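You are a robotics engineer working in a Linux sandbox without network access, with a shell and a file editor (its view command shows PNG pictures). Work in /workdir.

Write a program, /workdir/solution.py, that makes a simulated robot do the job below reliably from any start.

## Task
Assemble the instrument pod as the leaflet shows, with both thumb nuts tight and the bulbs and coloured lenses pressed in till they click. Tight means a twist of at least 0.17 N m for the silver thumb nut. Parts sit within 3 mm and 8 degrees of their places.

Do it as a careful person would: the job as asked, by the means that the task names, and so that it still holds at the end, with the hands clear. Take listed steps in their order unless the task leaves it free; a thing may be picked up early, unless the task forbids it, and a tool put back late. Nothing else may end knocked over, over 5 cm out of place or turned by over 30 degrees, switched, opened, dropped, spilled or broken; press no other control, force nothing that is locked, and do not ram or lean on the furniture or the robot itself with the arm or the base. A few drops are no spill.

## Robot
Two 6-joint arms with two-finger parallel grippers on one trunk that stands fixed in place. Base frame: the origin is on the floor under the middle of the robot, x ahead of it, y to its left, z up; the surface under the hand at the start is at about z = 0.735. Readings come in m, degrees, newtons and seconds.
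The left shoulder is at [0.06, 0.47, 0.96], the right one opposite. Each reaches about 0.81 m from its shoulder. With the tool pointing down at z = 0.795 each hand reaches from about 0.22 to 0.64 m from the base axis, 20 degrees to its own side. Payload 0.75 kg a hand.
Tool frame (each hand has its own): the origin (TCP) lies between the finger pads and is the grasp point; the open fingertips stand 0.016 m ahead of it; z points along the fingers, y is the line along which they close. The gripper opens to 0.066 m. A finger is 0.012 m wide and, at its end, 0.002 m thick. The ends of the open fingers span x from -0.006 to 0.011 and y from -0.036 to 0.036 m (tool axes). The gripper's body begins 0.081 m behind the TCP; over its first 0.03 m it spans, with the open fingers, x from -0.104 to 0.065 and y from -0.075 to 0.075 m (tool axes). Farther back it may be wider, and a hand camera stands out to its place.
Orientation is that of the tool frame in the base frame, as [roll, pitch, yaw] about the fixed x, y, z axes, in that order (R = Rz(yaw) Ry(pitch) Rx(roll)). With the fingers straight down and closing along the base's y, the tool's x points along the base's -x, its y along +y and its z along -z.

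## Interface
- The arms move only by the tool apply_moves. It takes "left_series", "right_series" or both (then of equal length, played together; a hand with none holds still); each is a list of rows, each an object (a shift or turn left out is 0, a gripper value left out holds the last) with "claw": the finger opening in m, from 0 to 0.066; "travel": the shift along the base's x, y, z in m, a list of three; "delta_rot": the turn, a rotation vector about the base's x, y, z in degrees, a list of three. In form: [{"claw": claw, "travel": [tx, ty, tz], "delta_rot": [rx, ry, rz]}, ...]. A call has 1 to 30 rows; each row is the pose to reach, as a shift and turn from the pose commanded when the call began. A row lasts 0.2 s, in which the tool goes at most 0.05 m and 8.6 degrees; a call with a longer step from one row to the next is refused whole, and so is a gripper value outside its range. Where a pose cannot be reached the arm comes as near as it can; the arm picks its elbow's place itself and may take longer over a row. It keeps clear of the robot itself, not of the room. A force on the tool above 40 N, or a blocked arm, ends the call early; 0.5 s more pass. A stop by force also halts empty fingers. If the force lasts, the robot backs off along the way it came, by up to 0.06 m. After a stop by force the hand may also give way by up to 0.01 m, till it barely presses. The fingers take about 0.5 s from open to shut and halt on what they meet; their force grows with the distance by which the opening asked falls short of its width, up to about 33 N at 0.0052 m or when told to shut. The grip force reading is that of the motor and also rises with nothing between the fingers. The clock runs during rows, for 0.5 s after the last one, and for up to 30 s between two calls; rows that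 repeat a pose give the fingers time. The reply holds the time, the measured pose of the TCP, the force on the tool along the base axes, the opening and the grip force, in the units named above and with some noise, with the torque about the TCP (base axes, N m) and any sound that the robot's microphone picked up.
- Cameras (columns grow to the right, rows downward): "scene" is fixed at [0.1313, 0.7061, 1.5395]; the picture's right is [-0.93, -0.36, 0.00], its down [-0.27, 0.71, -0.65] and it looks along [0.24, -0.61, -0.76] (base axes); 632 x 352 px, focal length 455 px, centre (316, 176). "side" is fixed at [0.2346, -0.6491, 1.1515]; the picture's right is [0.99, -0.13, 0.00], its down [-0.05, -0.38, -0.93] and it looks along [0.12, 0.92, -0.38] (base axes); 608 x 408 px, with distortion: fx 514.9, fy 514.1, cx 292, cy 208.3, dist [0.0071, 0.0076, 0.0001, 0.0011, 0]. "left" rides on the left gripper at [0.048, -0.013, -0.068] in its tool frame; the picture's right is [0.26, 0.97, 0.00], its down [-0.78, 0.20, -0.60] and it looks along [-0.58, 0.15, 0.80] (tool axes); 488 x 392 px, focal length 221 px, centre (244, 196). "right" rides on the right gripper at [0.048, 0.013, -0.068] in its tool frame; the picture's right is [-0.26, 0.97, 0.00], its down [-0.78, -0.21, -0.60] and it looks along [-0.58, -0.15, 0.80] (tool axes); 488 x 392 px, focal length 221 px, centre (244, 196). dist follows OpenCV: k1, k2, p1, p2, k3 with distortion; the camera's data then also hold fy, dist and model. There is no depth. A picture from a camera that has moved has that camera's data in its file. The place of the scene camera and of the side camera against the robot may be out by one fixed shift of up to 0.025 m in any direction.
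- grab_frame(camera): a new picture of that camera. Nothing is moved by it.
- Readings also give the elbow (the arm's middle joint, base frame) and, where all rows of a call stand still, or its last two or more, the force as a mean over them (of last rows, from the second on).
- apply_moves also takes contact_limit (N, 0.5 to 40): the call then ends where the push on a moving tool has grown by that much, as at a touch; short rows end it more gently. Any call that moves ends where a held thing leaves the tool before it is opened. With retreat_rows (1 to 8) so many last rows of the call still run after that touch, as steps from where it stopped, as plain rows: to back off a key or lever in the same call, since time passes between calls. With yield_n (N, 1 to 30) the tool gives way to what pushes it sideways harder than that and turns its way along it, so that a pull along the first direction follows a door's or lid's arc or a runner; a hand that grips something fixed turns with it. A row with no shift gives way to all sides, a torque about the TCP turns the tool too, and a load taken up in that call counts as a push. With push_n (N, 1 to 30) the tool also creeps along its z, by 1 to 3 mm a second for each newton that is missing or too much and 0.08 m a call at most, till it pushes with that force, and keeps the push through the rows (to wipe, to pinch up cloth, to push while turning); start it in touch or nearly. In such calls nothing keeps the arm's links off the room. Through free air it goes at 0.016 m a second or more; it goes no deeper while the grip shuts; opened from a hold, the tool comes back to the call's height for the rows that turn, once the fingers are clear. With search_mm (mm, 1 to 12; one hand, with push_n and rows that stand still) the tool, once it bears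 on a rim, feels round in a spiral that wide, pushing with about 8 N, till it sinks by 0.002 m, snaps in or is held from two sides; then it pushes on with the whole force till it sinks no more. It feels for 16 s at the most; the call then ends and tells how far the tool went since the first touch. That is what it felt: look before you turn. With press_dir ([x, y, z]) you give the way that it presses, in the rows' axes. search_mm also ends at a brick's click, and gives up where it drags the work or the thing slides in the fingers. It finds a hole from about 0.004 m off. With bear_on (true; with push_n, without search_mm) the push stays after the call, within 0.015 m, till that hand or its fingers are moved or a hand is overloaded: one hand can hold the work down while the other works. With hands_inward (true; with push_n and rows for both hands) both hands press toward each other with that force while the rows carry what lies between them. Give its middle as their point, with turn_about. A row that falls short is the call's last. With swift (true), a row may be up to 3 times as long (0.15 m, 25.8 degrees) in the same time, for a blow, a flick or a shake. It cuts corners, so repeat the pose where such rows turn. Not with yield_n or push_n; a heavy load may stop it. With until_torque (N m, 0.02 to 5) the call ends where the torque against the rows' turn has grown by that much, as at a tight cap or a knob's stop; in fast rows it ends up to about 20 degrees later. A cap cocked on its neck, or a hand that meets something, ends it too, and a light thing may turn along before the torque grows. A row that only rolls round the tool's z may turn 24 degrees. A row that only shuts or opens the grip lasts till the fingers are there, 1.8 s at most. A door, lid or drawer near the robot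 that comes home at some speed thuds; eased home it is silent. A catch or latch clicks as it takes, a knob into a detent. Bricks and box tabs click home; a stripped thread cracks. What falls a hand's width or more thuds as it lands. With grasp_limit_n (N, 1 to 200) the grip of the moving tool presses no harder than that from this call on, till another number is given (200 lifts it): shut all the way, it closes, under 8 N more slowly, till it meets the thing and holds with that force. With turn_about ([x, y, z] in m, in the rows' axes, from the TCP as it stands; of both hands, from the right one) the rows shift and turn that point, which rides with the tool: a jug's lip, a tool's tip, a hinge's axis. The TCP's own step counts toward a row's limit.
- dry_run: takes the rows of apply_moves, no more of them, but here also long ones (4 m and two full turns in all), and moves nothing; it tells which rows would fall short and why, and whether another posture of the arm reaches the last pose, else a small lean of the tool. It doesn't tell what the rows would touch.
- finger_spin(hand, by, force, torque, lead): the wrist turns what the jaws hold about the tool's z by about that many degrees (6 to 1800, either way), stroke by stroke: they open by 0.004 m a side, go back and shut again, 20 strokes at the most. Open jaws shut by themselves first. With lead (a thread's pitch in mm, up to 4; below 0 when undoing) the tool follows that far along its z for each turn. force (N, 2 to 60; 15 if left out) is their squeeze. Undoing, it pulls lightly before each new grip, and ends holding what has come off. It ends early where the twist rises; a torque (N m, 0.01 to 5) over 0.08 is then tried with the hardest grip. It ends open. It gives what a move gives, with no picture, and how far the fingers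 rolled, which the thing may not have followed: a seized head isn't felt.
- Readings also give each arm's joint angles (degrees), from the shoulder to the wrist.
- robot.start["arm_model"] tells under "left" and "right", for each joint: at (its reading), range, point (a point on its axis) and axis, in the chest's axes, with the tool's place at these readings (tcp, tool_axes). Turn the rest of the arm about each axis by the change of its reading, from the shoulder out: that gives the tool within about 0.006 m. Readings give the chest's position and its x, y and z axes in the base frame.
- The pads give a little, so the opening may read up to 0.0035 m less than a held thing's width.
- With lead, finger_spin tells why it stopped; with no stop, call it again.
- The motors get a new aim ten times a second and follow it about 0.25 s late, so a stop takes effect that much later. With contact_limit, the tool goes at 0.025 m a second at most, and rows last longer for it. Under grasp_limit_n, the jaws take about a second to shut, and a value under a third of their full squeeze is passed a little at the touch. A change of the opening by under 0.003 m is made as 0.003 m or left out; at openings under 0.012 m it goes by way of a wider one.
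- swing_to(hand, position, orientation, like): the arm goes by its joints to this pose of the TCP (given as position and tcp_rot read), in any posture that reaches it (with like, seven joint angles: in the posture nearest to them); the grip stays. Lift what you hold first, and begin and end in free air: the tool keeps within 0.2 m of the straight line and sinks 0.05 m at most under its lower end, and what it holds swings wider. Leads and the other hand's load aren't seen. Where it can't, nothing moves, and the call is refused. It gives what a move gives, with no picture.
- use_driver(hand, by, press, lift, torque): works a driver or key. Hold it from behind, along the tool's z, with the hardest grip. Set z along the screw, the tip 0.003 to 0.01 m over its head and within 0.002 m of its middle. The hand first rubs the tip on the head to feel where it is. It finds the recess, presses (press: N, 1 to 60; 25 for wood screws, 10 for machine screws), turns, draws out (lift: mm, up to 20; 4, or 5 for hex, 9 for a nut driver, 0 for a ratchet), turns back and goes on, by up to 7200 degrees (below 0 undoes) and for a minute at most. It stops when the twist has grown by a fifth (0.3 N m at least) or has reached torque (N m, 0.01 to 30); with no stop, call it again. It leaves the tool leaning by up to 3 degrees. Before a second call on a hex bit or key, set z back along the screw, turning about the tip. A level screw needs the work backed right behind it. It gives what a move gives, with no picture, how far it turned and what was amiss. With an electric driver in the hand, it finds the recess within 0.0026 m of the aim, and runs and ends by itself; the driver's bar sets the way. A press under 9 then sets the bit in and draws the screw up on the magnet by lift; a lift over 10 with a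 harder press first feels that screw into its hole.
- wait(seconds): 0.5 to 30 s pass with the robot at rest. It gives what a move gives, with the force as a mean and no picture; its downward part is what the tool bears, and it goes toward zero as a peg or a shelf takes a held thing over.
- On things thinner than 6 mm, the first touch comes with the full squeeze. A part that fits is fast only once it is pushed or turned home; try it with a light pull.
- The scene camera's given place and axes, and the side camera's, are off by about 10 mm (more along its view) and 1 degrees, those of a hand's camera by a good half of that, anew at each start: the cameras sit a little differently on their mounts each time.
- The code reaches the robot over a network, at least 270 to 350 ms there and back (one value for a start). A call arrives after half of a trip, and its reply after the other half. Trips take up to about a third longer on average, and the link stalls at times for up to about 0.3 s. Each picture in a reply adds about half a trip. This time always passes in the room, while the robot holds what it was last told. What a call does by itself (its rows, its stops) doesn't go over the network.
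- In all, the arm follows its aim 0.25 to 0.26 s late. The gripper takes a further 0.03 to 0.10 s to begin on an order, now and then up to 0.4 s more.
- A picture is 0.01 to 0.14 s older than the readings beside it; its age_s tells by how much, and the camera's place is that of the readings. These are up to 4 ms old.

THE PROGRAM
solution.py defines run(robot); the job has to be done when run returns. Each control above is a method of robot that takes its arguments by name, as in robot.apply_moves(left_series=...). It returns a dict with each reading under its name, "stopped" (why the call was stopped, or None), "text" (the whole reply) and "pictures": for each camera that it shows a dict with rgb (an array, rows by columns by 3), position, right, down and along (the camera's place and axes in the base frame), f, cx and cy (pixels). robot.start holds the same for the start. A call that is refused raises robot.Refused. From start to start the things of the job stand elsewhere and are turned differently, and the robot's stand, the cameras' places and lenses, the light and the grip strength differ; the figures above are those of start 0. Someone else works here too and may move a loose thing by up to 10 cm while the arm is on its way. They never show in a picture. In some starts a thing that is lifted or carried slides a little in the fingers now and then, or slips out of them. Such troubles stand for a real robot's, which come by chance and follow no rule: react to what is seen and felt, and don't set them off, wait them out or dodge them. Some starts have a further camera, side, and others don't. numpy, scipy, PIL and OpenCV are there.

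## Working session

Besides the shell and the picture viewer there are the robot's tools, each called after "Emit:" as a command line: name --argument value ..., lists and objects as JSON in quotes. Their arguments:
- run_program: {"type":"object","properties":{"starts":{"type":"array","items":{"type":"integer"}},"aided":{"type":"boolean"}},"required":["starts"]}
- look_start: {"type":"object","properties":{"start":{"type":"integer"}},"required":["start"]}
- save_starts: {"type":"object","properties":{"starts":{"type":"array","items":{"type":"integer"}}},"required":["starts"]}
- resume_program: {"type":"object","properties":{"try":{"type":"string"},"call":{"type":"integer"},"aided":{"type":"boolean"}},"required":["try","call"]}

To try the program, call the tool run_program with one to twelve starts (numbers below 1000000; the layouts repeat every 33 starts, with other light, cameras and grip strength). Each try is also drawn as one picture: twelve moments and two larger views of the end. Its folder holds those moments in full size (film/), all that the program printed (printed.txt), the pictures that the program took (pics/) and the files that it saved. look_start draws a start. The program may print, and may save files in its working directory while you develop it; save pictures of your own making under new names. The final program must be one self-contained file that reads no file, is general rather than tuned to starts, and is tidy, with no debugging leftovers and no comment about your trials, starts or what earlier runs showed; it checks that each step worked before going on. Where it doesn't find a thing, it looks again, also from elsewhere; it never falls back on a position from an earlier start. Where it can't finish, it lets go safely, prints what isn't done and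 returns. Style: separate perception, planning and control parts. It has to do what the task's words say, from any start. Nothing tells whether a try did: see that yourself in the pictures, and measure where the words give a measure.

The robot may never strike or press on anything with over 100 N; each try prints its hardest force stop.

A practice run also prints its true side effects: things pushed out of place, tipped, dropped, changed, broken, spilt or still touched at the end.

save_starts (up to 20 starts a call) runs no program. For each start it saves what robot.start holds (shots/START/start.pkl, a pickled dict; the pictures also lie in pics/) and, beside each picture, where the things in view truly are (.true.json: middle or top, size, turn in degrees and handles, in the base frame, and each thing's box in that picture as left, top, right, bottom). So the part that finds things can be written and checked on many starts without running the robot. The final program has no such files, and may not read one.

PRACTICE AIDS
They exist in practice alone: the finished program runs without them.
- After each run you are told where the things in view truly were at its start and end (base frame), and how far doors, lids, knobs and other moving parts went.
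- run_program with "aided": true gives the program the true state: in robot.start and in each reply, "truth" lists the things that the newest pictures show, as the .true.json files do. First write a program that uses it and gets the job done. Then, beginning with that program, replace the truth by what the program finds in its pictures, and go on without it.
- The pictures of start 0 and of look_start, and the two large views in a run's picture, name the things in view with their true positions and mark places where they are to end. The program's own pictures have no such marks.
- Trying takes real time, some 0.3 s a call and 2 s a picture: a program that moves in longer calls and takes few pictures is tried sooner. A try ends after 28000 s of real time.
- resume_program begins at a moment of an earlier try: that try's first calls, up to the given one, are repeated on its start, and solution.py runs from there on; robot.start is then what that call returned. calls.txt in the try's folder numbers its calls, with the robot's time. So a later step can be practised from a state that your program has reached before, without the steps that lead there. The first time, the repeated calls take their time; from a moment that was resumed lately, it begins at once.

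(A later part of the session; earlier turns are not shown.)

```bash
cd /workdir; cat src/h_task.py
```

```text
# ======================================================================================
# The job: getting to know the arms and the table
# ======================================================================================

FIRST_LOOKS = ((-0.12, 0.16, 0.33, 0, -10), (0.03, 0.16, 0.33, 0, 0), (0.16, 0.16, 0.33, 0, 15))
SURVEY = ((0.15, 0.27, 0.25, 0, 20), (0.03, 0.15, 0.22, -60, 20), (-0.04, 0.3, 0.22, -95, 0), (0, 0.08, 0.2, -150, -40),
          (-0.1, 0.02, 0.25, -20, 10), (-0.08, 0.22, 0.22, 0, 20), (0.12, 0.1, 0.24, 0, 35), (0.03, 0.15, 0.22, 60, 20),
          (0.06, 0.33, 0.22, 95, 0), (0, 0.08, 0.2, 150, -40))
INSPECTION = ((((0, 0), (55, 20)), 2, 0.72), (((-55, 20),), 2, 0.62), (((110, 20), (-110, 20)), 1, 0.5))
STOCK = {FASCIA: 1, GAUGES[0]: 1, GAUGES[1]: 1, BULB: 3, NUT: 2, **{kind: 1 for kind in LENSES.values()}}


def tour(arm, looks, swerve=0):
    """Pictures of the arm's half of the table, each with the joint readings."""
    for x, y, distance, yaw, tilt in looks:
        view = arm.look_at([x, y * SIDE[arm.hand], 0], distance, yaw + swerve, tilt)
        if view:
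            yield view, arm.q


def calibrate(arm, swerve):
    """Learns the arm's and its camera's errors from pictures of the board, and returns those pictures."""
    calibration = arm.calibration = Calibration(arm.hand, arm.calibration.nominal_mount, arm.calibration.rough_base)
    shots = list(tour(arm, FIRST_LOOKS, swerve))

    def posed():
        return [View(v.rgb, v.focal, v.centre, calibration.tool(q) @ calibration.mount(), v.hidden) for v, q in shots]

    def learn(k, pod, doubt=MM):
        reaches = (20, 14, 10, 7, 5, 3, 2, 2) if len(calibration.sightings) < 7 else (7, 5, 3, 2, 2)
        fit, pod = fit_camera(posed()[k], pod, doubt, reaches)
        if fit.share > 0.6:
            calibration.add(shots[k][1], fit)
        return pod

    first = shots[0][0]
    fingers = View(np.max([v.rgb for v, _ in shots], 0), first.focal, first.centre, calibration.mount())
    mount = fit_mount(fingers, arm.opening)
    calibration.add(None, mount)
    board = find_board(posed())
    if mount.share < 0.7 or board is None:
        raise Failed(f"the {arm.hand} camera did not make out the fingers and the board")
    calibration.rough_base = inv(board) @ calibration.rough_base
    pod = rough_pod(posed(), False)
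    if np.linalg.norm(pod[:3, 3]) < 0.012 and abs(yaw_of(pod)) < 7 * DEG:
        pod = learn(0, np.eye(4))
    else:
        pod = learn(0, pod, 5 * MM)
    if len(calibration.sightings) < 2:
        raise Failed(f"the {arm.hand} camera's picture did not match the board")
    for k in range(1, len(shots)):
        learn(k, pod)
    for shot in tour(arm, SURVEY, swerve):
        shots.append(shot)
        learn(-1, pod)
    if (np.linalg.norm(calibration.errors(calibration.x), axis=1) < 8).sum() < 9:
        raise Failed(f"the {arm.hand} arm could not be calibrated")
    if arm.look_at(carry(calibration.base(), (STAND_FRONT - 0.01, 0.15 * SIDE[arm.hand], STAND_TOP)), 0.2):
        calibration.stand_front = find_stand(arm.look(), calibration.base())
    views = posed()
    gain = (WOOD / wood_colour(views)).astype(np.float32)
    arm.white_balance = arm.white_balance * gain
    return [View(v.rgb * gain, v.focal, v.centre, v.pose, v.hidden) for v in views]


def persist(tries, action):
    """Calls action(attempt) until it works."""
    for attempt in range(tries):
        try:
            return action(attempt)
        except Failed as trouble:
            if attempt == tries - 1:
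                raise
            print(f"Trying again: {trouble}")


class Bench:
    """Both arms and the scene: finds parts, picks them up and sets them down."""

    def __init__(self, robot):
        self.link = Link(robot)
        self.arms = [Arm(self.link, hand) for hand in SIDE]
        self.scene = Scene()
        self.misses = [[] for _ in SIDE]

    def use(self, arm):
        """Gets the other arm out of the way."""
        for other in self.arms:
            if other is not arm:
                other.park()
        return arm

    def nearest(self, point):
        return min(self.arms, key=lambda arm: np.linalg.norm(arm.calibration.shoulder() - point))

    def survey(self):
        views = []
        for arm in self.arms:
            views += persist(4, lambda attempt: calibrate(self.use(arm), (0, 20, -20, 35)[attempt]))
        if not self.scene.see_pod(best_views(views, 0 * Z, 4)):
            self.find_pod(self.nearest(0 * Z))
        self.scene.take_stock(views, STOCK)

    def search(self, kind, around=None):
        """Looks for a missing part: first around a place, then over the whole table, and from other sides."""
        rounds = [[(self.nearest(around), around, yaw, 10) for yaw in (0, 60, -60)]] if around is not None else []
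        for yaw, tilt in ((0, 10), (50, 20)):
            rounds.append([(arm, (x, y * SIDE[arm.hand], 0), yaw, tilt) for arm in self.arms
                           for x, y in ((-0.1, 0.07), (0.02, 0.05), (0.15, 0.1), (0.15, 0.3), (-0.08, 0.3))])
        for looks in rounds:
            views = [self.use(arm).look_at(target, 0.25, yaw, tilt) for arm, target, yaw, tilt in looks]
            views = [v for v in views if v]
            for inside_pod in (False, True) if views else ():
                self.scene.take_stock(views, {kind: STOCK[kind]}, inside_pod)
                if sum(p.kind is kind for p in self.scene.parts) == STOCK[kind]:
                    return

    def find_pod(self, arm):
        """Looks for the pod from above when it is not where it was."""
        views = []
        for yaw, tilt in ((0, 10), (50, 20), (-50, 20)):
            views += filter(None, [self.use(arm).look_at(self.scene.pod[:3, 3], 0.27, yaw, tilt)])
            if views and self.scene.see_pod(views, self.scene.guess_pod(views)):
                return
        raise Failed("the pod was not found")

    def watch_pod(self, arm):
        """Updates the held part's pose and, as far as the hand's camera sees it past that part, the pod's."""
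        view = arm.look()
        self.check_hold(arm, view)
        if arm.held.kind is FASCIA:
            if not self.scene.dials_in_place(view):
                raise Failed("the pod has moved")
        elif not self.scene.glimpse_pod(view):
            arm.rise()
            self.find_pod(arm)

    def sight_pod(self, arm, tool):
        """Measures the pod from where the hand will be when it holds the fascia, which hides the pod."""
        arm.hover(tool)
        if not self.scene.see_pod([arm.look()]):
            self.find_pod(arm)
            raise Failed("the pod has moved")

    def lose(self, part):
        """Forgets where a part was and looks for it."""
        self.scene.parts.remove(part)
        self.search(part.kind, part.middle * (1, 1, 0))

    def inspect(self, arm, part):
        """Takes a close look at a loose part from two sides or more and updates its pose. Returns the pictures."""
        kind, views, floor = part.kind, [], self.scene.floor_for(part)
        distance = 0.15 + 1.2 * min(kind.radius, 0.06)
        for looks, least_views, enough in INSPECTION:
            views += filter(None, [self.use(arm).look_at(part.middle, distance, *look) for look in looks])
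            if len(views) < least_views:
                continue
            best = find_again(views, part, floor)
            if best.score > enough:
                part.pose, part.steady = best.pose, best.steady
                return views
            if best.score < 0.15:
                break
        self.lose(part)
        raise Failed(f"the {kind.name} was not where it had been")

    def plan(self, part, seat, bias=(0, 0), held=None):
        return plan_transfer([arm.calibration for arm in self.arms], part, self.scene.pod @ seat,
                             obstacles_for(self.scene, part), self.misses, bias, held)

    @contextmanager
    def trying(self, transfer, tool):
        """Notes the tool's pose as one to avoid if what is done there fails."""
        self.misses[transfer.hand].append(tool)
        yield
        self.misses[transfer.hand].pop()

    def prepare(self, part, seat):
        """Has the part inspected by the arm that is to pick it up. Returns the plan and the pictures."""
        try:
            hand = self.plan(part, seat).hand
        except Failed:
            hand = self.arms.index(self.nearest(part.middle))
        for loyalty in (0.7, 10):
            views = self.inspect(self.arms[hand], part)
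            transfer = self.plan(part, seat, loyalty * (np.arange(2) != hand))
            if transfer.hand == hand:
                return transfer, views
            hand = transfer.hand
        raise Failed(f"neither hand can take the {part.kind.name}")

    def pick(self, part, transfer, views):
        arm, kind, grip = self.arms[transfer.hand], part.kind, transfer.grip
        arm.hover(transfer.start @ grip.approach)
        arm.line(shift((0.012 + 0.5 * kind.height) * Z) @ transfer.start @ grip.approach)
        view = arm.look()
        if kind.fit([view], transfer.start, resting_prior(part.steady), (6, 4, 3, 2, 2)).share < 0.4:
            raise Failed(f"the {kind.name} has moved")
        part.pose = kind.fit([*views, view], transfer.start, resting_prior(part.steady)).pose
        arm.settle(part.pose @ grip.approach, 1.3 * MM, 0.005)
        arm.grip(0)
        if not arm.grips(grip.width):
            arm.grip(transfer.opening)
            raise Failed(f"the fingers did not shut on the {kind.name} as they should")
        pose = inv(arm.pose) @ part.pose @ grip.approach @ inv(grip.tool)
        arm.held = Part(kind, shift((inv(grip.tool) - pose)[1, 3] * Y) @ pose)
        arm.grasp = Grasp(arm.pose, transfer.opening, grip.width, arm.held.pose)
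        arm.rise()
        self.check_hold(arm, arm.look())

    def check_hold(self, arm, view):
        """Makes sure that the part is between the fingers, and updates its pose there."""
        if not arm.holds():
            raise Failed(f"the {arm.held.kind.name} is no longer held")
        arm.held.pose = see_held(view, arm.calibration.mount(), arm.held, arm.grasp.pose, arm.opening).pose

    def let_go(self, arm, part, opening):
        part.pose = arm.pose @ arm.held.pose
        arm.grip(opening)
        arm.held = None
        arm.rise()

    def set_down(self, arm, part, transfer):
        arm.hover(transfer.goal @ inv(arm.held.pose))
        self.check_hold(arm, arm.look())
        pose = transfer.goal @ inv(arm.held.pose)
        arm.line(shift(0.008 * Z) @ pose)
        arm.line(shift(-1.5 * MM * Z) @ pose, 0.003)
        self.let_go(arm, part, transfer.release)
        part.pose, part.steady = transfer.goal, True

    def bring(self, part, seat):
        """Brings a part over its seat, by way of the board if need be. Returns the arm that holds it and the plan."""
        for _ in range(5):
            transfer, views = self.prepare(part, seat)
            arm, planned = self.arms[transfer.hand], self.scene.pod
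            arm.grip(transfer.opening)
            if transfer.final and part.kind is FASCIA:
                self.sight_pod(arm, transfer.goal @ transfer.grip.tool)
            with self.trying(transfer, transfer.start @ transfer.grip.approach):
                self.pick(part, transfer, views)
            for _ in range(3):
                if not transfer.final:
                    break
                with self.trying(transfer, transfer.goal @ transfer.grip.tool):
                    arm.hover(transfer.goal @ inv(arm.held.pose))
                self.watch_pod(arm)
                if np.linalg.norm(gap(planned, self.scene.pod) * (1, 1, 1, 0.1, 0.1, 0.1)) < 0.008:
                    transfer.goal = inv(planned) @ transfer.goal
                    return arm, transfer
                bias = np.where(np.arange(2) == transfer.hand, 0, np.inf)
                transfer, planned = self.plan(part, seat, bias, transfer.grip), self.scene.pod
            if transfer.final:
                break
            with self.trying(transfer, transfer.goal @ transfer.grip.tool):
                self.set_down(arm, part, transfer)
        raise Failed(f"the {part.kind.name} could not be brought to the pod")

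    def put_back(self, arm, part):
        """Sets the held part down where it was taken."""
        arm.rise()
        arm.hover(arm.grasp.tool)
        arm.line(shift(0.008 * Z) @ arm.grasp.tool)
        arm.line(arm.grasp.tool, 0.003)
        self.let_go(arm, part, arm.grasp.opening)

    def empty_hands(self, part):
        """Leaves both hands empty and in free air. A part that has slipped out is looked for."""
        for arm in self.arms:
            if arm.held:
                arm.grip(0)
            if arm.holds():
                self.put_back(arm, part)
            elif arm.held:
                part.pose, arm.held = arm.pose @ arm.held.pose, None
                arm.rise()
                arm.grip(MAX_OPENING)
                self.lose(part)
            arm.rise()


# ======================================================================================
# The job: fitting the parts
# ======================================================================================

@dataclass
class Seat:
    """Where a part belongs in the pod's frame, and the heights above that (mm) at which it enters and is in."""
    kind: Kind
    place: tuple
    mouth: float
    inside: float
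    clicks: bool = False

    @property
    def pose(self):
        return shift(np.array(self.place) * MM)


THREAD = 5.5
SEATS = [*(Seat(BULB, (x, y, 4.6), 6.5, 4.5, True) for x, y in SOCKETS),
         *(Seat(kind, (0, ring[0], POD_FLOOR), 8.5, 3) for kind, ring in zip(GAUGES, GAUGE_RINGS)),
         Seat(FASCIA, (0, 0, FASCIA_SEAT), 15.5, 2.5),
         *(Seat(NUT, (x, y, COVER + THREAD), STUD_TOP - COVER - THREAD, 4) for x, y in STUDS),
         *(Seat(LENSES[tint], (x, BAR[1], FASCIA_SEAT + BAR_TOP - 7), 7, 5.3, True)
           for tint, (x, _) in COLLARS.items())]
NUDGES = np.array([(0, 0), (0, 0), (1, 0), (-1, 0), (0, 1), (0, -1), (1, 1), (-1, -1), (1, -1), (-1, 1)]) * 1.5 * MM
KEY_TURNS = np.array([0, 5, -5, 10, -10]) * DEG
BRACE_PUSH = 12


class Assembly(Bench):
    """Fits the parts in the leaflet's order."""

    def height(self, arm, goal):
        """How far (mm) the held part is above its goal."""
        return ((arm.pose @ arm.held.pose)[2, 3] - goal[2, 3]) / MM

    def descend(self, arm, seat, goal, tool):
        """Lowers the held part stage by stage, pushing lightly on what stops it. Returns the height it gets to."""
        stages = np.linspace(seat.mouth - 3, 1.5 * seat.clicks, 1 + int(seat.mouth / 5))
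        for stage in stages:
            pose = shift(stage * MM * Z) @ tool
            arm.line(pose, 0.002)
            if stage == stages[-1] or self.height(arm, goal) > stage + 1.5:
                arm.push(pose, 0, 3)
                if self.height(arm, goal) > stage + 1.8:
                    break
        return self.height(arm, goal)

    def enter(self, arm, seat, spun):
        """Lowers the held part into its seat, aiming anew until it goes in. Returns the tool's pose at the seat."""
        misses = key_misses = 0
        while misses < len(NUDGES) and key_misses < len(KEY_TURNS):
            arm.line(shift((seat.mouth + 10) * MM * Z) @ self.scene.pod @ spun @ inv(arm.held.pose))
            self.watch_pod(arm)
            goal = shift([*NUDGES[misses], 0]) @ self.scene.pod_as_seen @ spun @ turn(2, KEY_TURNS[key_misses])
            tool = goal @ inv(arm.held.pose)
            if np.linalg.norm(gap(arm.pose, tool)[:2]) > 0.012:
                raise Failed("the pod has moved")
            arm.settle(shift((seat.mouth + 3.5) * MM * Z) @ tool, np.array([0.7, 0.7, 1.5]) * MM)
            height = self.descend(arm, seat, goal, tool)
            if height < seat.inside:
                return tool
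            if seat.kind in GAUGES and height < 6.5:
                key_misses += 1
            else:
                misses += 1
        raise Failed(f"the {seat.kind.name} would not go into its place")

    def press(self, arm, tool, most):
        """Pushes harder and harder until the part clicks, or gives way without a click."""
        force, start = 3, None
        while force < most and not self.link.clicked and arm.push(tool, force, force + 3):
            force += 3
            if force == 12:
                start = arm.pose[2, 3]
            if force > 12 and start - arm.pose[2, 3] > 2 * MM:
                break
        arm.ease(force, 4)

    def thumb(self, arm, part):
        """Presses on a bulb or a lens that stands in its hole with the shut fingers."""
        top = carry(self.scene.pod @ part.seat, (part.kind.height + 1.5 * MM) * Z)
        tool = plan_press(arm.calibration, top[None], np.zeros(1), arm.other_arm(), obstacles_for(self.scene, part))[1]
        if tool is None:
            raise Failed(f"the fingers cannot get on top of the {part.kind.name}")
        arm.grip(0)
        tool = self.approach(arm, tool)
        arm.settle(shift(3 * MM * Z) @ tool, 0.8 * MM)
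        arm.line(tool, 0.002)
        self.press(arm, tool, 36)
        arm.rise()

    def approach(self, arm, tool):
        """Comes to just over a pose at the pod and looks again. Returns the pose, moved along with the pod."""
        planned = self.scene.pod
        arm.hover(tool)
        seen = self.scene.glimpse_pod(arm.look(), 0.5)
        moved = self.scene.pod @ inv(planned) @ tool
        if not seen or np.linalg.norm(gap(tool, moved)[:3]) > 0.008:
            raise Failed("the pod has moved")
        arm.line(shift(0.012 * Z) @ moved)
        return moved

    def place(self, arm, part, seat, transfer):
        self.link.clicked = False
        tool = self.enter(arm, seat, transfer.goal)
        if seat.clicks:
            self.press(arm, tool, 27)
        else:
            arm.ease(3, 1)
        self.let_go(arm, part, transfer.release)

    def sits(self, views, part):
        """Whether pictures show the pod with the part in its seat."""
        if not self.scene.see_pod(views):
            return False
        kind, seat = part.kind, self.scene.pod_as_seen @ part.seat
        if kind is FASCIA:
            return abs(seat[2, 3] - FASCIA_SEAT * MM) < 3 * MM and seat[2, 2] > np.cos(2 * DEG)
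        if kind is BULB or kind in LENSES.values():
            return any(stands_at(view, kind, seat) for view in views)
        sighting = refine(views, kind, seat, False)
        error = abs(untwist(sighting.pose @ inv(seat), carry(seat, kind.middle)))
        return (sighting.score > 0.4 and error[:3].max() < 3 * MM
                and (kind is NUT or (error[3:5].max() < 5 * DEG and error[5] < 7 * DEG)))

    def seen_in_seat(self, arm, part):
        """Looks at a fitted part from two sides, and from others if that does not show it in its seat."""
        for yaws in ((-30, 30), (-70, 0, 70)):
            views = [self.use(arm).look_at(part.middle, 0.19, yaw, 15) for yaw in yaws]
            views = [view for view in views if view]
            if views and not self.scene.see_pod(views):
                self.find_pod(arm)
            elif views and self.sits(views, part):
                return True
        return False

    def confirm(self, arm, part, seat):
        """Counts a part as fitted if it is seen in its seat and, where it should, has clicked; else looks for it."""
        part.seat = seat.pose
        for presses_left in (2, 1, 0):
            if not self.seen_in_seat(arm, part):
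                break
            if self.link.clicked or not seat.clicks:
                return
            if presses_left:
                try:
                    self.thumb(arm, part)
                except Failed as trouble:
                    print(f"Trying again: {trouble}")
                    arm.rise()
        part.seat = None
        self.lose(part)
        raise Failed(f"the {part.kind.name} is not home in its place")

    def choose(self, seat):
        """The loose part for a seat: one that could roll off the board's edge, or else the nearest."""
        if not self.scene.loose(seat.kind):
            self.search(seat.kind)
        if not self.scene.loose(seat.kind):
            raise Failed(f"no {seat.kind.name} was found")
        place = carry(self.scene.pod, seat.pose[:3, 3])
        return min(self.scene.loose(seat.kind),
                   key=lambda p: (min(abs(box_distance(p.middle, *BOARD)), 4), np.linalg.norm(p.middle - place)))

    def fit(self, seat):
        part = self.choose(seat)
        try:
            arm, transfer = self.bring(part, seat.pose)
            with self.trying(transfer, transfer.goal @ transfer.grip.tool):
                self.place(arm, part, seat, transfer)
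        except Failed:
            persist(3, lambda _: self.empty_hands(part))
            raise
        self.confirm(arm, part, seat)
        return part

    def turn_home(self, nut, twists):
        """One hand turns a nut down its stud while the other keeps the pod from turning along.

        The list of twists read so far lasts from try to try. The stop at a snug nut ends the other hand's push, too.
        """
        home = np.r_[nut.seat[:2, 3], COVER * MM]
        team = plan_teamwork([arm.calibration for arm in self.arms], self.scene.pod, carry(self.scene.pod, home),
                             obstacles_for(self.scene, nut))
        arm, helper = self.arms[team.hand], self.arms[1 - team.hand]
        self.use(arm).grip(TURNING_OPENING)
        helper.grip(0)
        try:
            arm.hover(team.poses(arm.calibration, carry(self.scene.pod, home), team.half))
            brace = self.approach(helper, team.brace)
            helper.line(brace, 0.003)
            helper.push(brace, 0, BRACE_PUSH)
            self.approach(arm, team.poses(arm.calibration, carry(self.scene.pod, home), team.half))
            turner = Turner(arm, team, carry(self.scene.pod, home))
            if not twists:
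                turner.run_down()
                helper.push(brace, 0, BRACE_PUSH)
            turner.draw_tight(self.scene, twists)
        finally:
            arm.grip(TURNING_OPENING)
            arm.rise()
            helper.rise()
        pilot, nut.seat = nut.seat, shift(home)
        if not self.seen_in_seat(arm, nut):
            nut.seat = pilot
            twists.clear()
            raise Failed("the thumb nut is not down on the fascia")

    def tighten(self, nut):
        twists = []

        def attempt(number):
            if number:
                self.find_pod(self.nearest(nut.middle))
            self.turn_home(nut, twists)

        persist(8, attempt)
        twist = np.sort(twists)[-3]
        if twist < TIGHT:
            raise Failed(f"the fingers slip on the thumb nut at a twist of {twist:.2f} N m")
        print(f"A thumb nut is tight, with a twist of {twist:.2f} N m read.")

    def build(self, to_do):
        """Works through a list of seats, and takes each off it when it is done."""
        self.survey()
        while to_do:
            self.misses = [[] for _ in SIDE]
            part = persist(7, lambda _: self.fit(to_do[0]))
            if part.kind is NUT:
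                self.tighten(part)
            to_do.pop(0)

    def withdraw(self):
        """Lets go of whatever is still held, as low as the hand can safely get, and takes both hands away."""
        for arm in self.arms:
            try:
                if arm.held:
                    self.put_back(arm, Part(arm.held.kind, arm.held.pose))
                arm.rise()
                arm.park()
            except Failed as trouble:
                print(f"The {arm.hand} hand was not taken away: {trouble}")


def run(robot):
    job, to_do = Assembly(robot), list(SEATS)
    try:
        job.build(to_do)
        print("The instrument pod is assembled.")
    except Failed as trouble:
        print(f"Stopped because {trouble}. Not done: {', '.join(seat.kind.name for seat in to_do)}.")
    finally:
        job.withdraw()
```

```bash
cd /workdir; cat src/g_control.py
```

```text
# ======================================================================================
# Control: the arms
# ======================================================================================

class Link:
    """The robot and its latest readings.

    It keeps the hands' commanded poses, which any stop makes unknown, and whether a part was heard to snap in and
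    not to pop out again.
    """

    def __init__(self, robot):
        self.robot, self.reply = robot, robot.start
        self.aims = {}
        self.clicked = False

    def call(self, control, **arguments):
        try:
            self.reply = getattr(self.robot, control)(**arguments)
        except self.robot.Refused as refusal:
            raise Refused(f"{control} was refused: {refusal}") from None
        if self.reply["stopped"]:
            self.aims.clear()
        for sound in re.findall(r"\b(snap|pop)\b", " ".join(re.findall(r"heard:.*", self.reply["text"]))):
            self.clicked = sound == "snap"
        return self.reply


def camera_pose(picture):
    U, _, V = np.linalg.svd(np.array([picture["right"], picture["down"], picture["along"]]).T)
    T = shift(picture["position"])
    T[:3, :3] = U @ V
    return T


def sag(hand, q):
    """How far the arm's weight draws each joint from its command."""
    L = weight_levers(hand, q)
    return np.array([0, 1.63 * L[0] + 1.76 * L[1], 2.0 * L[2], 3.5 * L[3], 1.95 * L[4], 0]) * DEG


def slack(hand, q):
    """How far a joint's command has to lead before the joint overcomes its friction."""
    return np.array([0.28, 0.1 + 1.365 * abs(weight_levers(hand, q)[1]), 0.42, 0.12, 0.11, 0.26]) * DEG


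STIFFNESS = np.array([95, 240, 240, 50, 88, 20])
NO_LOAD = np.zeros((0, 3))


@dataclass
class Grasp:
    """How a held part was taken: the tool's pose, the opening before, its width and its pose in the tool frame."""
    tool: np.ndarray
    opening: float
    width: float
    pose: np.ndarray


class Arm:
    """One arm, moved in true world poses: makes up for its calibration errors, sag and friction."""
    ROW_SHIFT, ROW_TURN, ROWS = 0.047, 8.5 * DEG, 30

    def __init__(self, link, hand):
        self.link, self.hand = link, hand
        start = read_pose(link.reply, hand)
        self.calibration = Calibration(hand, inv(start) @ camera_pose(link.reply["pictures"][hand]), USUAL_BASE)
        self.white_balance = np.ones(3)
        self.held = None
        self.grasp = None
        self.parked = False

    @property
    def q(self):
        return read_joints(self.link.reply, self.hand)

    @property
    def pose(self):
        return self.calibration.tool(self.q)

    @property
    def aim(self):
        return self.link.aims.get(self.hand)

    @property
    def bend(self):
        return 1 if self.calibration.wrist_bend(self.q) >= 0 else -1

    @property
    def opening(self):
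        return self.link.reply[self.hand + "_gripper_width"]

    @property
    def load(self):
        """The corners of the held part in the tool frame."""
        return carry(self.held.pose, self.held.kind.corners) if self.held else NO_LOAD

    def grips(self, width):
        return -5 * MM < self.opening - width < 2.5 * MM

    def holds(self):
        return self.held is not None and self.grips(self.grasp.width)

    def look(self):
        picture = self.link.robot.grab_frame(camera=self.hand)["pictures"][self.hand]
        view = View((picture["rgb"] * self.white_balance).astype(np.float32), picture["f"],
                    np.array([picture["cx"], picture["cy"]]) - 0.5, self.calibration.mount())
        view.hidden = hidden_by_hand(view, self.opening, self.held)
        view.pose = self.pose @ view.pose
        return view

    def holding(self, q, push=0.0):
        """The command that holds the joints at q while the fingertips bear their load and push down."""
        force = ((HANDLING[self.held.kind].weight if self.held else 0) - push) * Z
        true = q + self.calibration.offsets(q, self.calibration.x)
        tips = carry(forward(self.hand, true), FINGERTIPS - 2 * MM * Z)
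        return q - sag(self.hand, q) + force @ jacobian(self.hand, true, tips)[:3] / STIFFNESS

    def jump(self, command):
        """Sends one joint command, which also makes the commanded pose known."""
        T, like = forward(self.hand, command), np.zeros(7)
        like[READ_INDEX] = command * READ_SIGN[self.hand] / DEG
        self.link.call("swing_to", hand=self.hand, position=T[:3, 3].tolist(), like=like.tolist(),
                       orientation=Rotation.from_matrix(T[:3, :3]).as_euler("xyz", degrees=True).tolist())
        if self.link.reply["stopped"]:
            raise Failed(f"the {self.hand} arm was stopped on its way: {self.link.reply['stopped']}")
        self.link.aims[self.hand] = T

    def command(self, commands, **options):
        """Sends joint commands as rows, with further rows wherever a step would be too long."""
        if self.aim is None:
            self.jump(self.holding(self.q))
        poses = [self.aim]
        for T in forward(self.hand, np.array(commands)):
            step, last = gap(poses[-1], T), poses[-1]
            n = int(max(np.linalg.norm(step[:3]) / self.ROW_SHIFT, np.linalg.norm(step[3:]) / self.ROW_TURN)) + 1
            poses += [blend(last, T, (k + 1) / n) for k in range(n)]
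        for batch in np.array_split(np.array(poses[1:]), (len(poses) - 2) // self.ROWS + 1):
            steps = [gap(self.aim, T) for T in batch]
            rows = [{"travel": s[:3].tolist(), "delta_rot": (s[3:] / DEG).tolist()} for s in steps]
            reply = self.link.call("apply_moves", **{self.hand + "_series": rows}, **options)
            if reply["stopped"] or "out of reach" in reply["text"]:
                self.link.aims.pop(self.hand, None)
                return False
            self.link.aims[self.hand] = batch[-1]
        return True

    def leading(self, path, push):
        """The commands that lead the joints along a path of readings, ahead of their friction."""
        heading, commands = np.zeros(6), []
        for before, q in zip(path, path[1:]):
            heading = np.where(abs(q - before) > 0.004 * DEG, np.sign(q - before), heading)
            commands.append(self.holding(q, push) + heading * slack(self.hand, q))
        return commands

    def follow(self, path, push=0.0, **options):
        """Goes along a path of readings and lets the joints rest at its end."""
        commands = self.leading(np.vstack([self.q, path]), push)
        return self.command([*commands, commands[-1], self.holding(path[-1], push)], **options)

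    def path_through(self, poses):
        path = self.calibration.joints(poses, self.bend)
        if np.isnan(path).any():
            raise Failed(f"the {self.hand} arm cannot reach that far")
        return path

    def line(self, goal, step=0.012):
        """Moves the tool along a straight line, with a slow end."""
        start = self.pose
        way = gap(start, goal)
        rows = int(max(np.linalg.norm(way[:3]) / step, np.linalg.norm(way[3:]) / (5 * DEG))) + 1
        share = np.r_[np.linspace(0, 1 - 0.25 / rows, rows + 1)[1:], 1]
        if not self.follow(self.path_through(np.array([blend(start, goal, t) for t in share]))):
            raise Failed(f"the {self.hand} arm fell short: {self.link.reply['stopped'] or 'out of reach'}")

    def glide(self, q):
        """Goes straight in joint space by rows."""
        if not self.follow(np.linspace(self.q, q, 4 + int(abs(q - self.q).max() / (4 * DEG)))[1:]):
            raise Failed(f"the {self.hand} arm was stopped on its way")

    def swing(self, *stops):
        """Goes through free air, straight in joint space from stop to stop.

        With a load the robot refuses some swings, and all that take the wrist through straight; rows do those.
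        """
        self.parked = False
        for stop in stops:
            start = self.q
            if self.held and start[4] * stop[4] < 0:
                self.glide(stop)
                continue
            for q in np.linspace(start, stop, 2 + int(abs(stop - start).max() / (100 * DEG)))[1:]:
                try:
                    self.jump(self.holding(q) + np.sign(stop - start) * slack(self.hand, q))
                except Refused:
                    self.glide(q)

    def other_arm(self):
        other = next(hand for hand in SIDE if hand != self.hand)
        return arm_balls(other, read_joints(self.link.reply, other))

    def route(self, q):
        return route(self.calibration, self.q, q, self.opening, self.load, self.other_arm())

    def travel(self, q):
        stops = self.route(q)
        if stops is None:
            raise Failed(f"the {self.hand} arm has no free way")
        self.swing(*stops)

    def hover(self, pose):
        """Travels to the safe height over a pose, in the posture that suits that pose."""
        q, _ = postures(self.calibration, pose[None], min(self.opening, 0.02), APPROACH)
        bend = 1 if self.calibration.wrist_bend(q[0]) >= 0 else -1
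        q = self.calibration.joints(overhead(pose, self.opening, self.load), bend)
        if np.isnan(q).any():
            raise Failed(f"the {self.hand} arm cannot reach that far")
        self.travel(q)

    def rise(self):
        """Lifts the hand straight up to the safe height."""
        if lowest(self.pose, self.opening, self.load) < SAFE_HEIGHT - 3 * MM:
            self.line(shift(3 * MM * Z) @ overhead(self.pose, self.opening, self.load))

    def park(self):
        if not self.parked:
            self.travel(inverse(self.hand, tool_pose([0.3, 0.44 * SIDE[self.hand], 1.05], 0, 0)))
            self.parked = True

    def look_at(self, target, distance, yaw=0, tilt=0):
        """A picture of a place from about the given direction (degrees), or None if the arm can't get there."""
        for q in viewpoints(self.calibration, self.q, np.asarray(target, float), distance, yaw * DEG, tilt * DEG,
                            self.opening, self.load):
            stops = self.route(q)
            if stops:
                self.swing(*stops)
                view = self.look()
                view.hidden |= self.calibration.past_stand(view.eye, view.pixel_points()) < 3 * MM
                return view
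        return None

    def settle(self, goal, within, step=0.004, tries=3):
        """Goes to a pose, and corrects while the tool is farther off than within along the world's axes."""
        for _ in range(tries):
            self.line(goal, step)
            if np.all(abs(gap(goal, self.pose)[:3]) < within):
                break

    def push(self, pose, start, end):
        """Holds the tool to a pose while its downward push goes from one force to another."""
        q = self.calibration.joints(pose, self.bend)
        forces = np.linspace(start, end, 2 + int(abs(end - start) / 2.5))[1:]
        return self.command([self.holding(q, force) for force in (*forces, end)])

    def ease(self, force, rest):
        """Takes a push down to a lighter one."""
        for less in (force / 2.5, rest):
            if rest <= less < force:
                self.push(self.pose, force, less)
                force = less

    def sweep(self, poses, push=0.0, **options):
        """Moves the tool through poses. Says whether it got to the last one."""
        return self.follow(self.path_through(poses), push, **options)

    def wind(self, poses, push=0.0):
        """Turns the tool from the first pose through the others, and returns the torque about the vertical at each."""
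        path, torques = self.path_through(poses), []
        for before, q in zip(path, path[1:]):
            if not self.command(self.leading(np.linspace(before, q, 3), push)):
                raise Failed(f"the {self.hand} hand's turn was {self.link.reply['stopped'] or 'out of reach'}")
            torques.append(self.link.reply[self.hand + "_ft_torque"][2])
        return np.array(torques)

    def grip(self, opening):
        self.link.call("apply_moves", **{self.hand + "_series": [{"claw": float(opening)}]})


SLACK_TWIST, SNUG, TIGHT = 0.09, 0.12, 0.17
TIGHT_STROKES, MOST_STROKES = 12, 32


class Turner:
    """A hand at a thumb nut, which it turns clockwise stroke by stroke."""

    def __init__(self, arm, team, nut):
        self.arm, self.team, self.nut = arm, team, nut

    def poses(self, yaws):
        return self.team.poses(self.arm.calibration, self.nut, yaws)

    def arc(self, start, end):
        return self.poses(np.linspace(start, end, 2 + int(abs(end - start) / 8.4))[1:])

    def come_to(self, yaw):
        """Turns the open fingers about the nut."""
        now = wrap(yaw_of(self.arm.pose) - yaw_of(self.poses(0))) / DEG
        if abs(now - yaw) > 20:
            self.arm.sweep(self.arc(now, yaw))
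        self.arm.settle(self.poses(yaw), 1.2 * MM)

    def take(self, yaw):
        self.come_to(yaw)
        self.arm.grip(0)
        if not self.arm.grips(NUT_WIDTH):
            raise Failed("the fingers missed the thumb nut")

    def run_down(self):
        """Turns the nut in long strokes until it resists."""
        arm, half = self.arm, self.team.half
        for _ in range(2 + int(1500 / half)):
            self.take(half)
            through = arm.sweep(self.arc(half, -half), 2, until_torque=SNUG)
            if not through and "torque" not in (arm.link.reply["stopped"] or ""):
                raise Failed("the fingers slipped off the thumb nut")
            arm.grip(TURNING_OPENING)
            if not through:
                return
        raise Failed("the thumb nut turns without getting tight")

    def draw_tight(self, scene, twists):
        """Turns the nut on in short strokes, and adds the highest twist of each to a list.

        A nut can bind for some strokes and then turn on, and the fingers slip before they could harm the thread, so
        the strokes go on until many have been tight.
        """
        arm, start = self.arm, self.nut
        yaws = self.team.short_stroke(arm.calibration, start)
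        self.come_to(yaws[0])
        friction = arm.wind(self.poses(yaws)).mean()
        while np.sum(np.array(twists) >= TIGHT) < TIGHT_STROKES and len(twists) < MOST_STROKES:
            view = arm.look()
            self.nut = see_nut(view, self.nut)
            if self.nut is None or np.linalg.norm(self.nut - start) > 0.018 or not scene.glimpse_pod(view, 0.35):
                raise Failed("the pod has moved")
            self.take(yaws[0])
            twists.append(arm.wind(self.poses(yaws), 2).max() - friction)
            arm.grip(TURNING_OPENING)
            if len(twists) >= 6 and max(twists[-6:]) < SLACK_TWIST:
                twists.clear()
                raise Failed("the thumb nut still turns freely")
```

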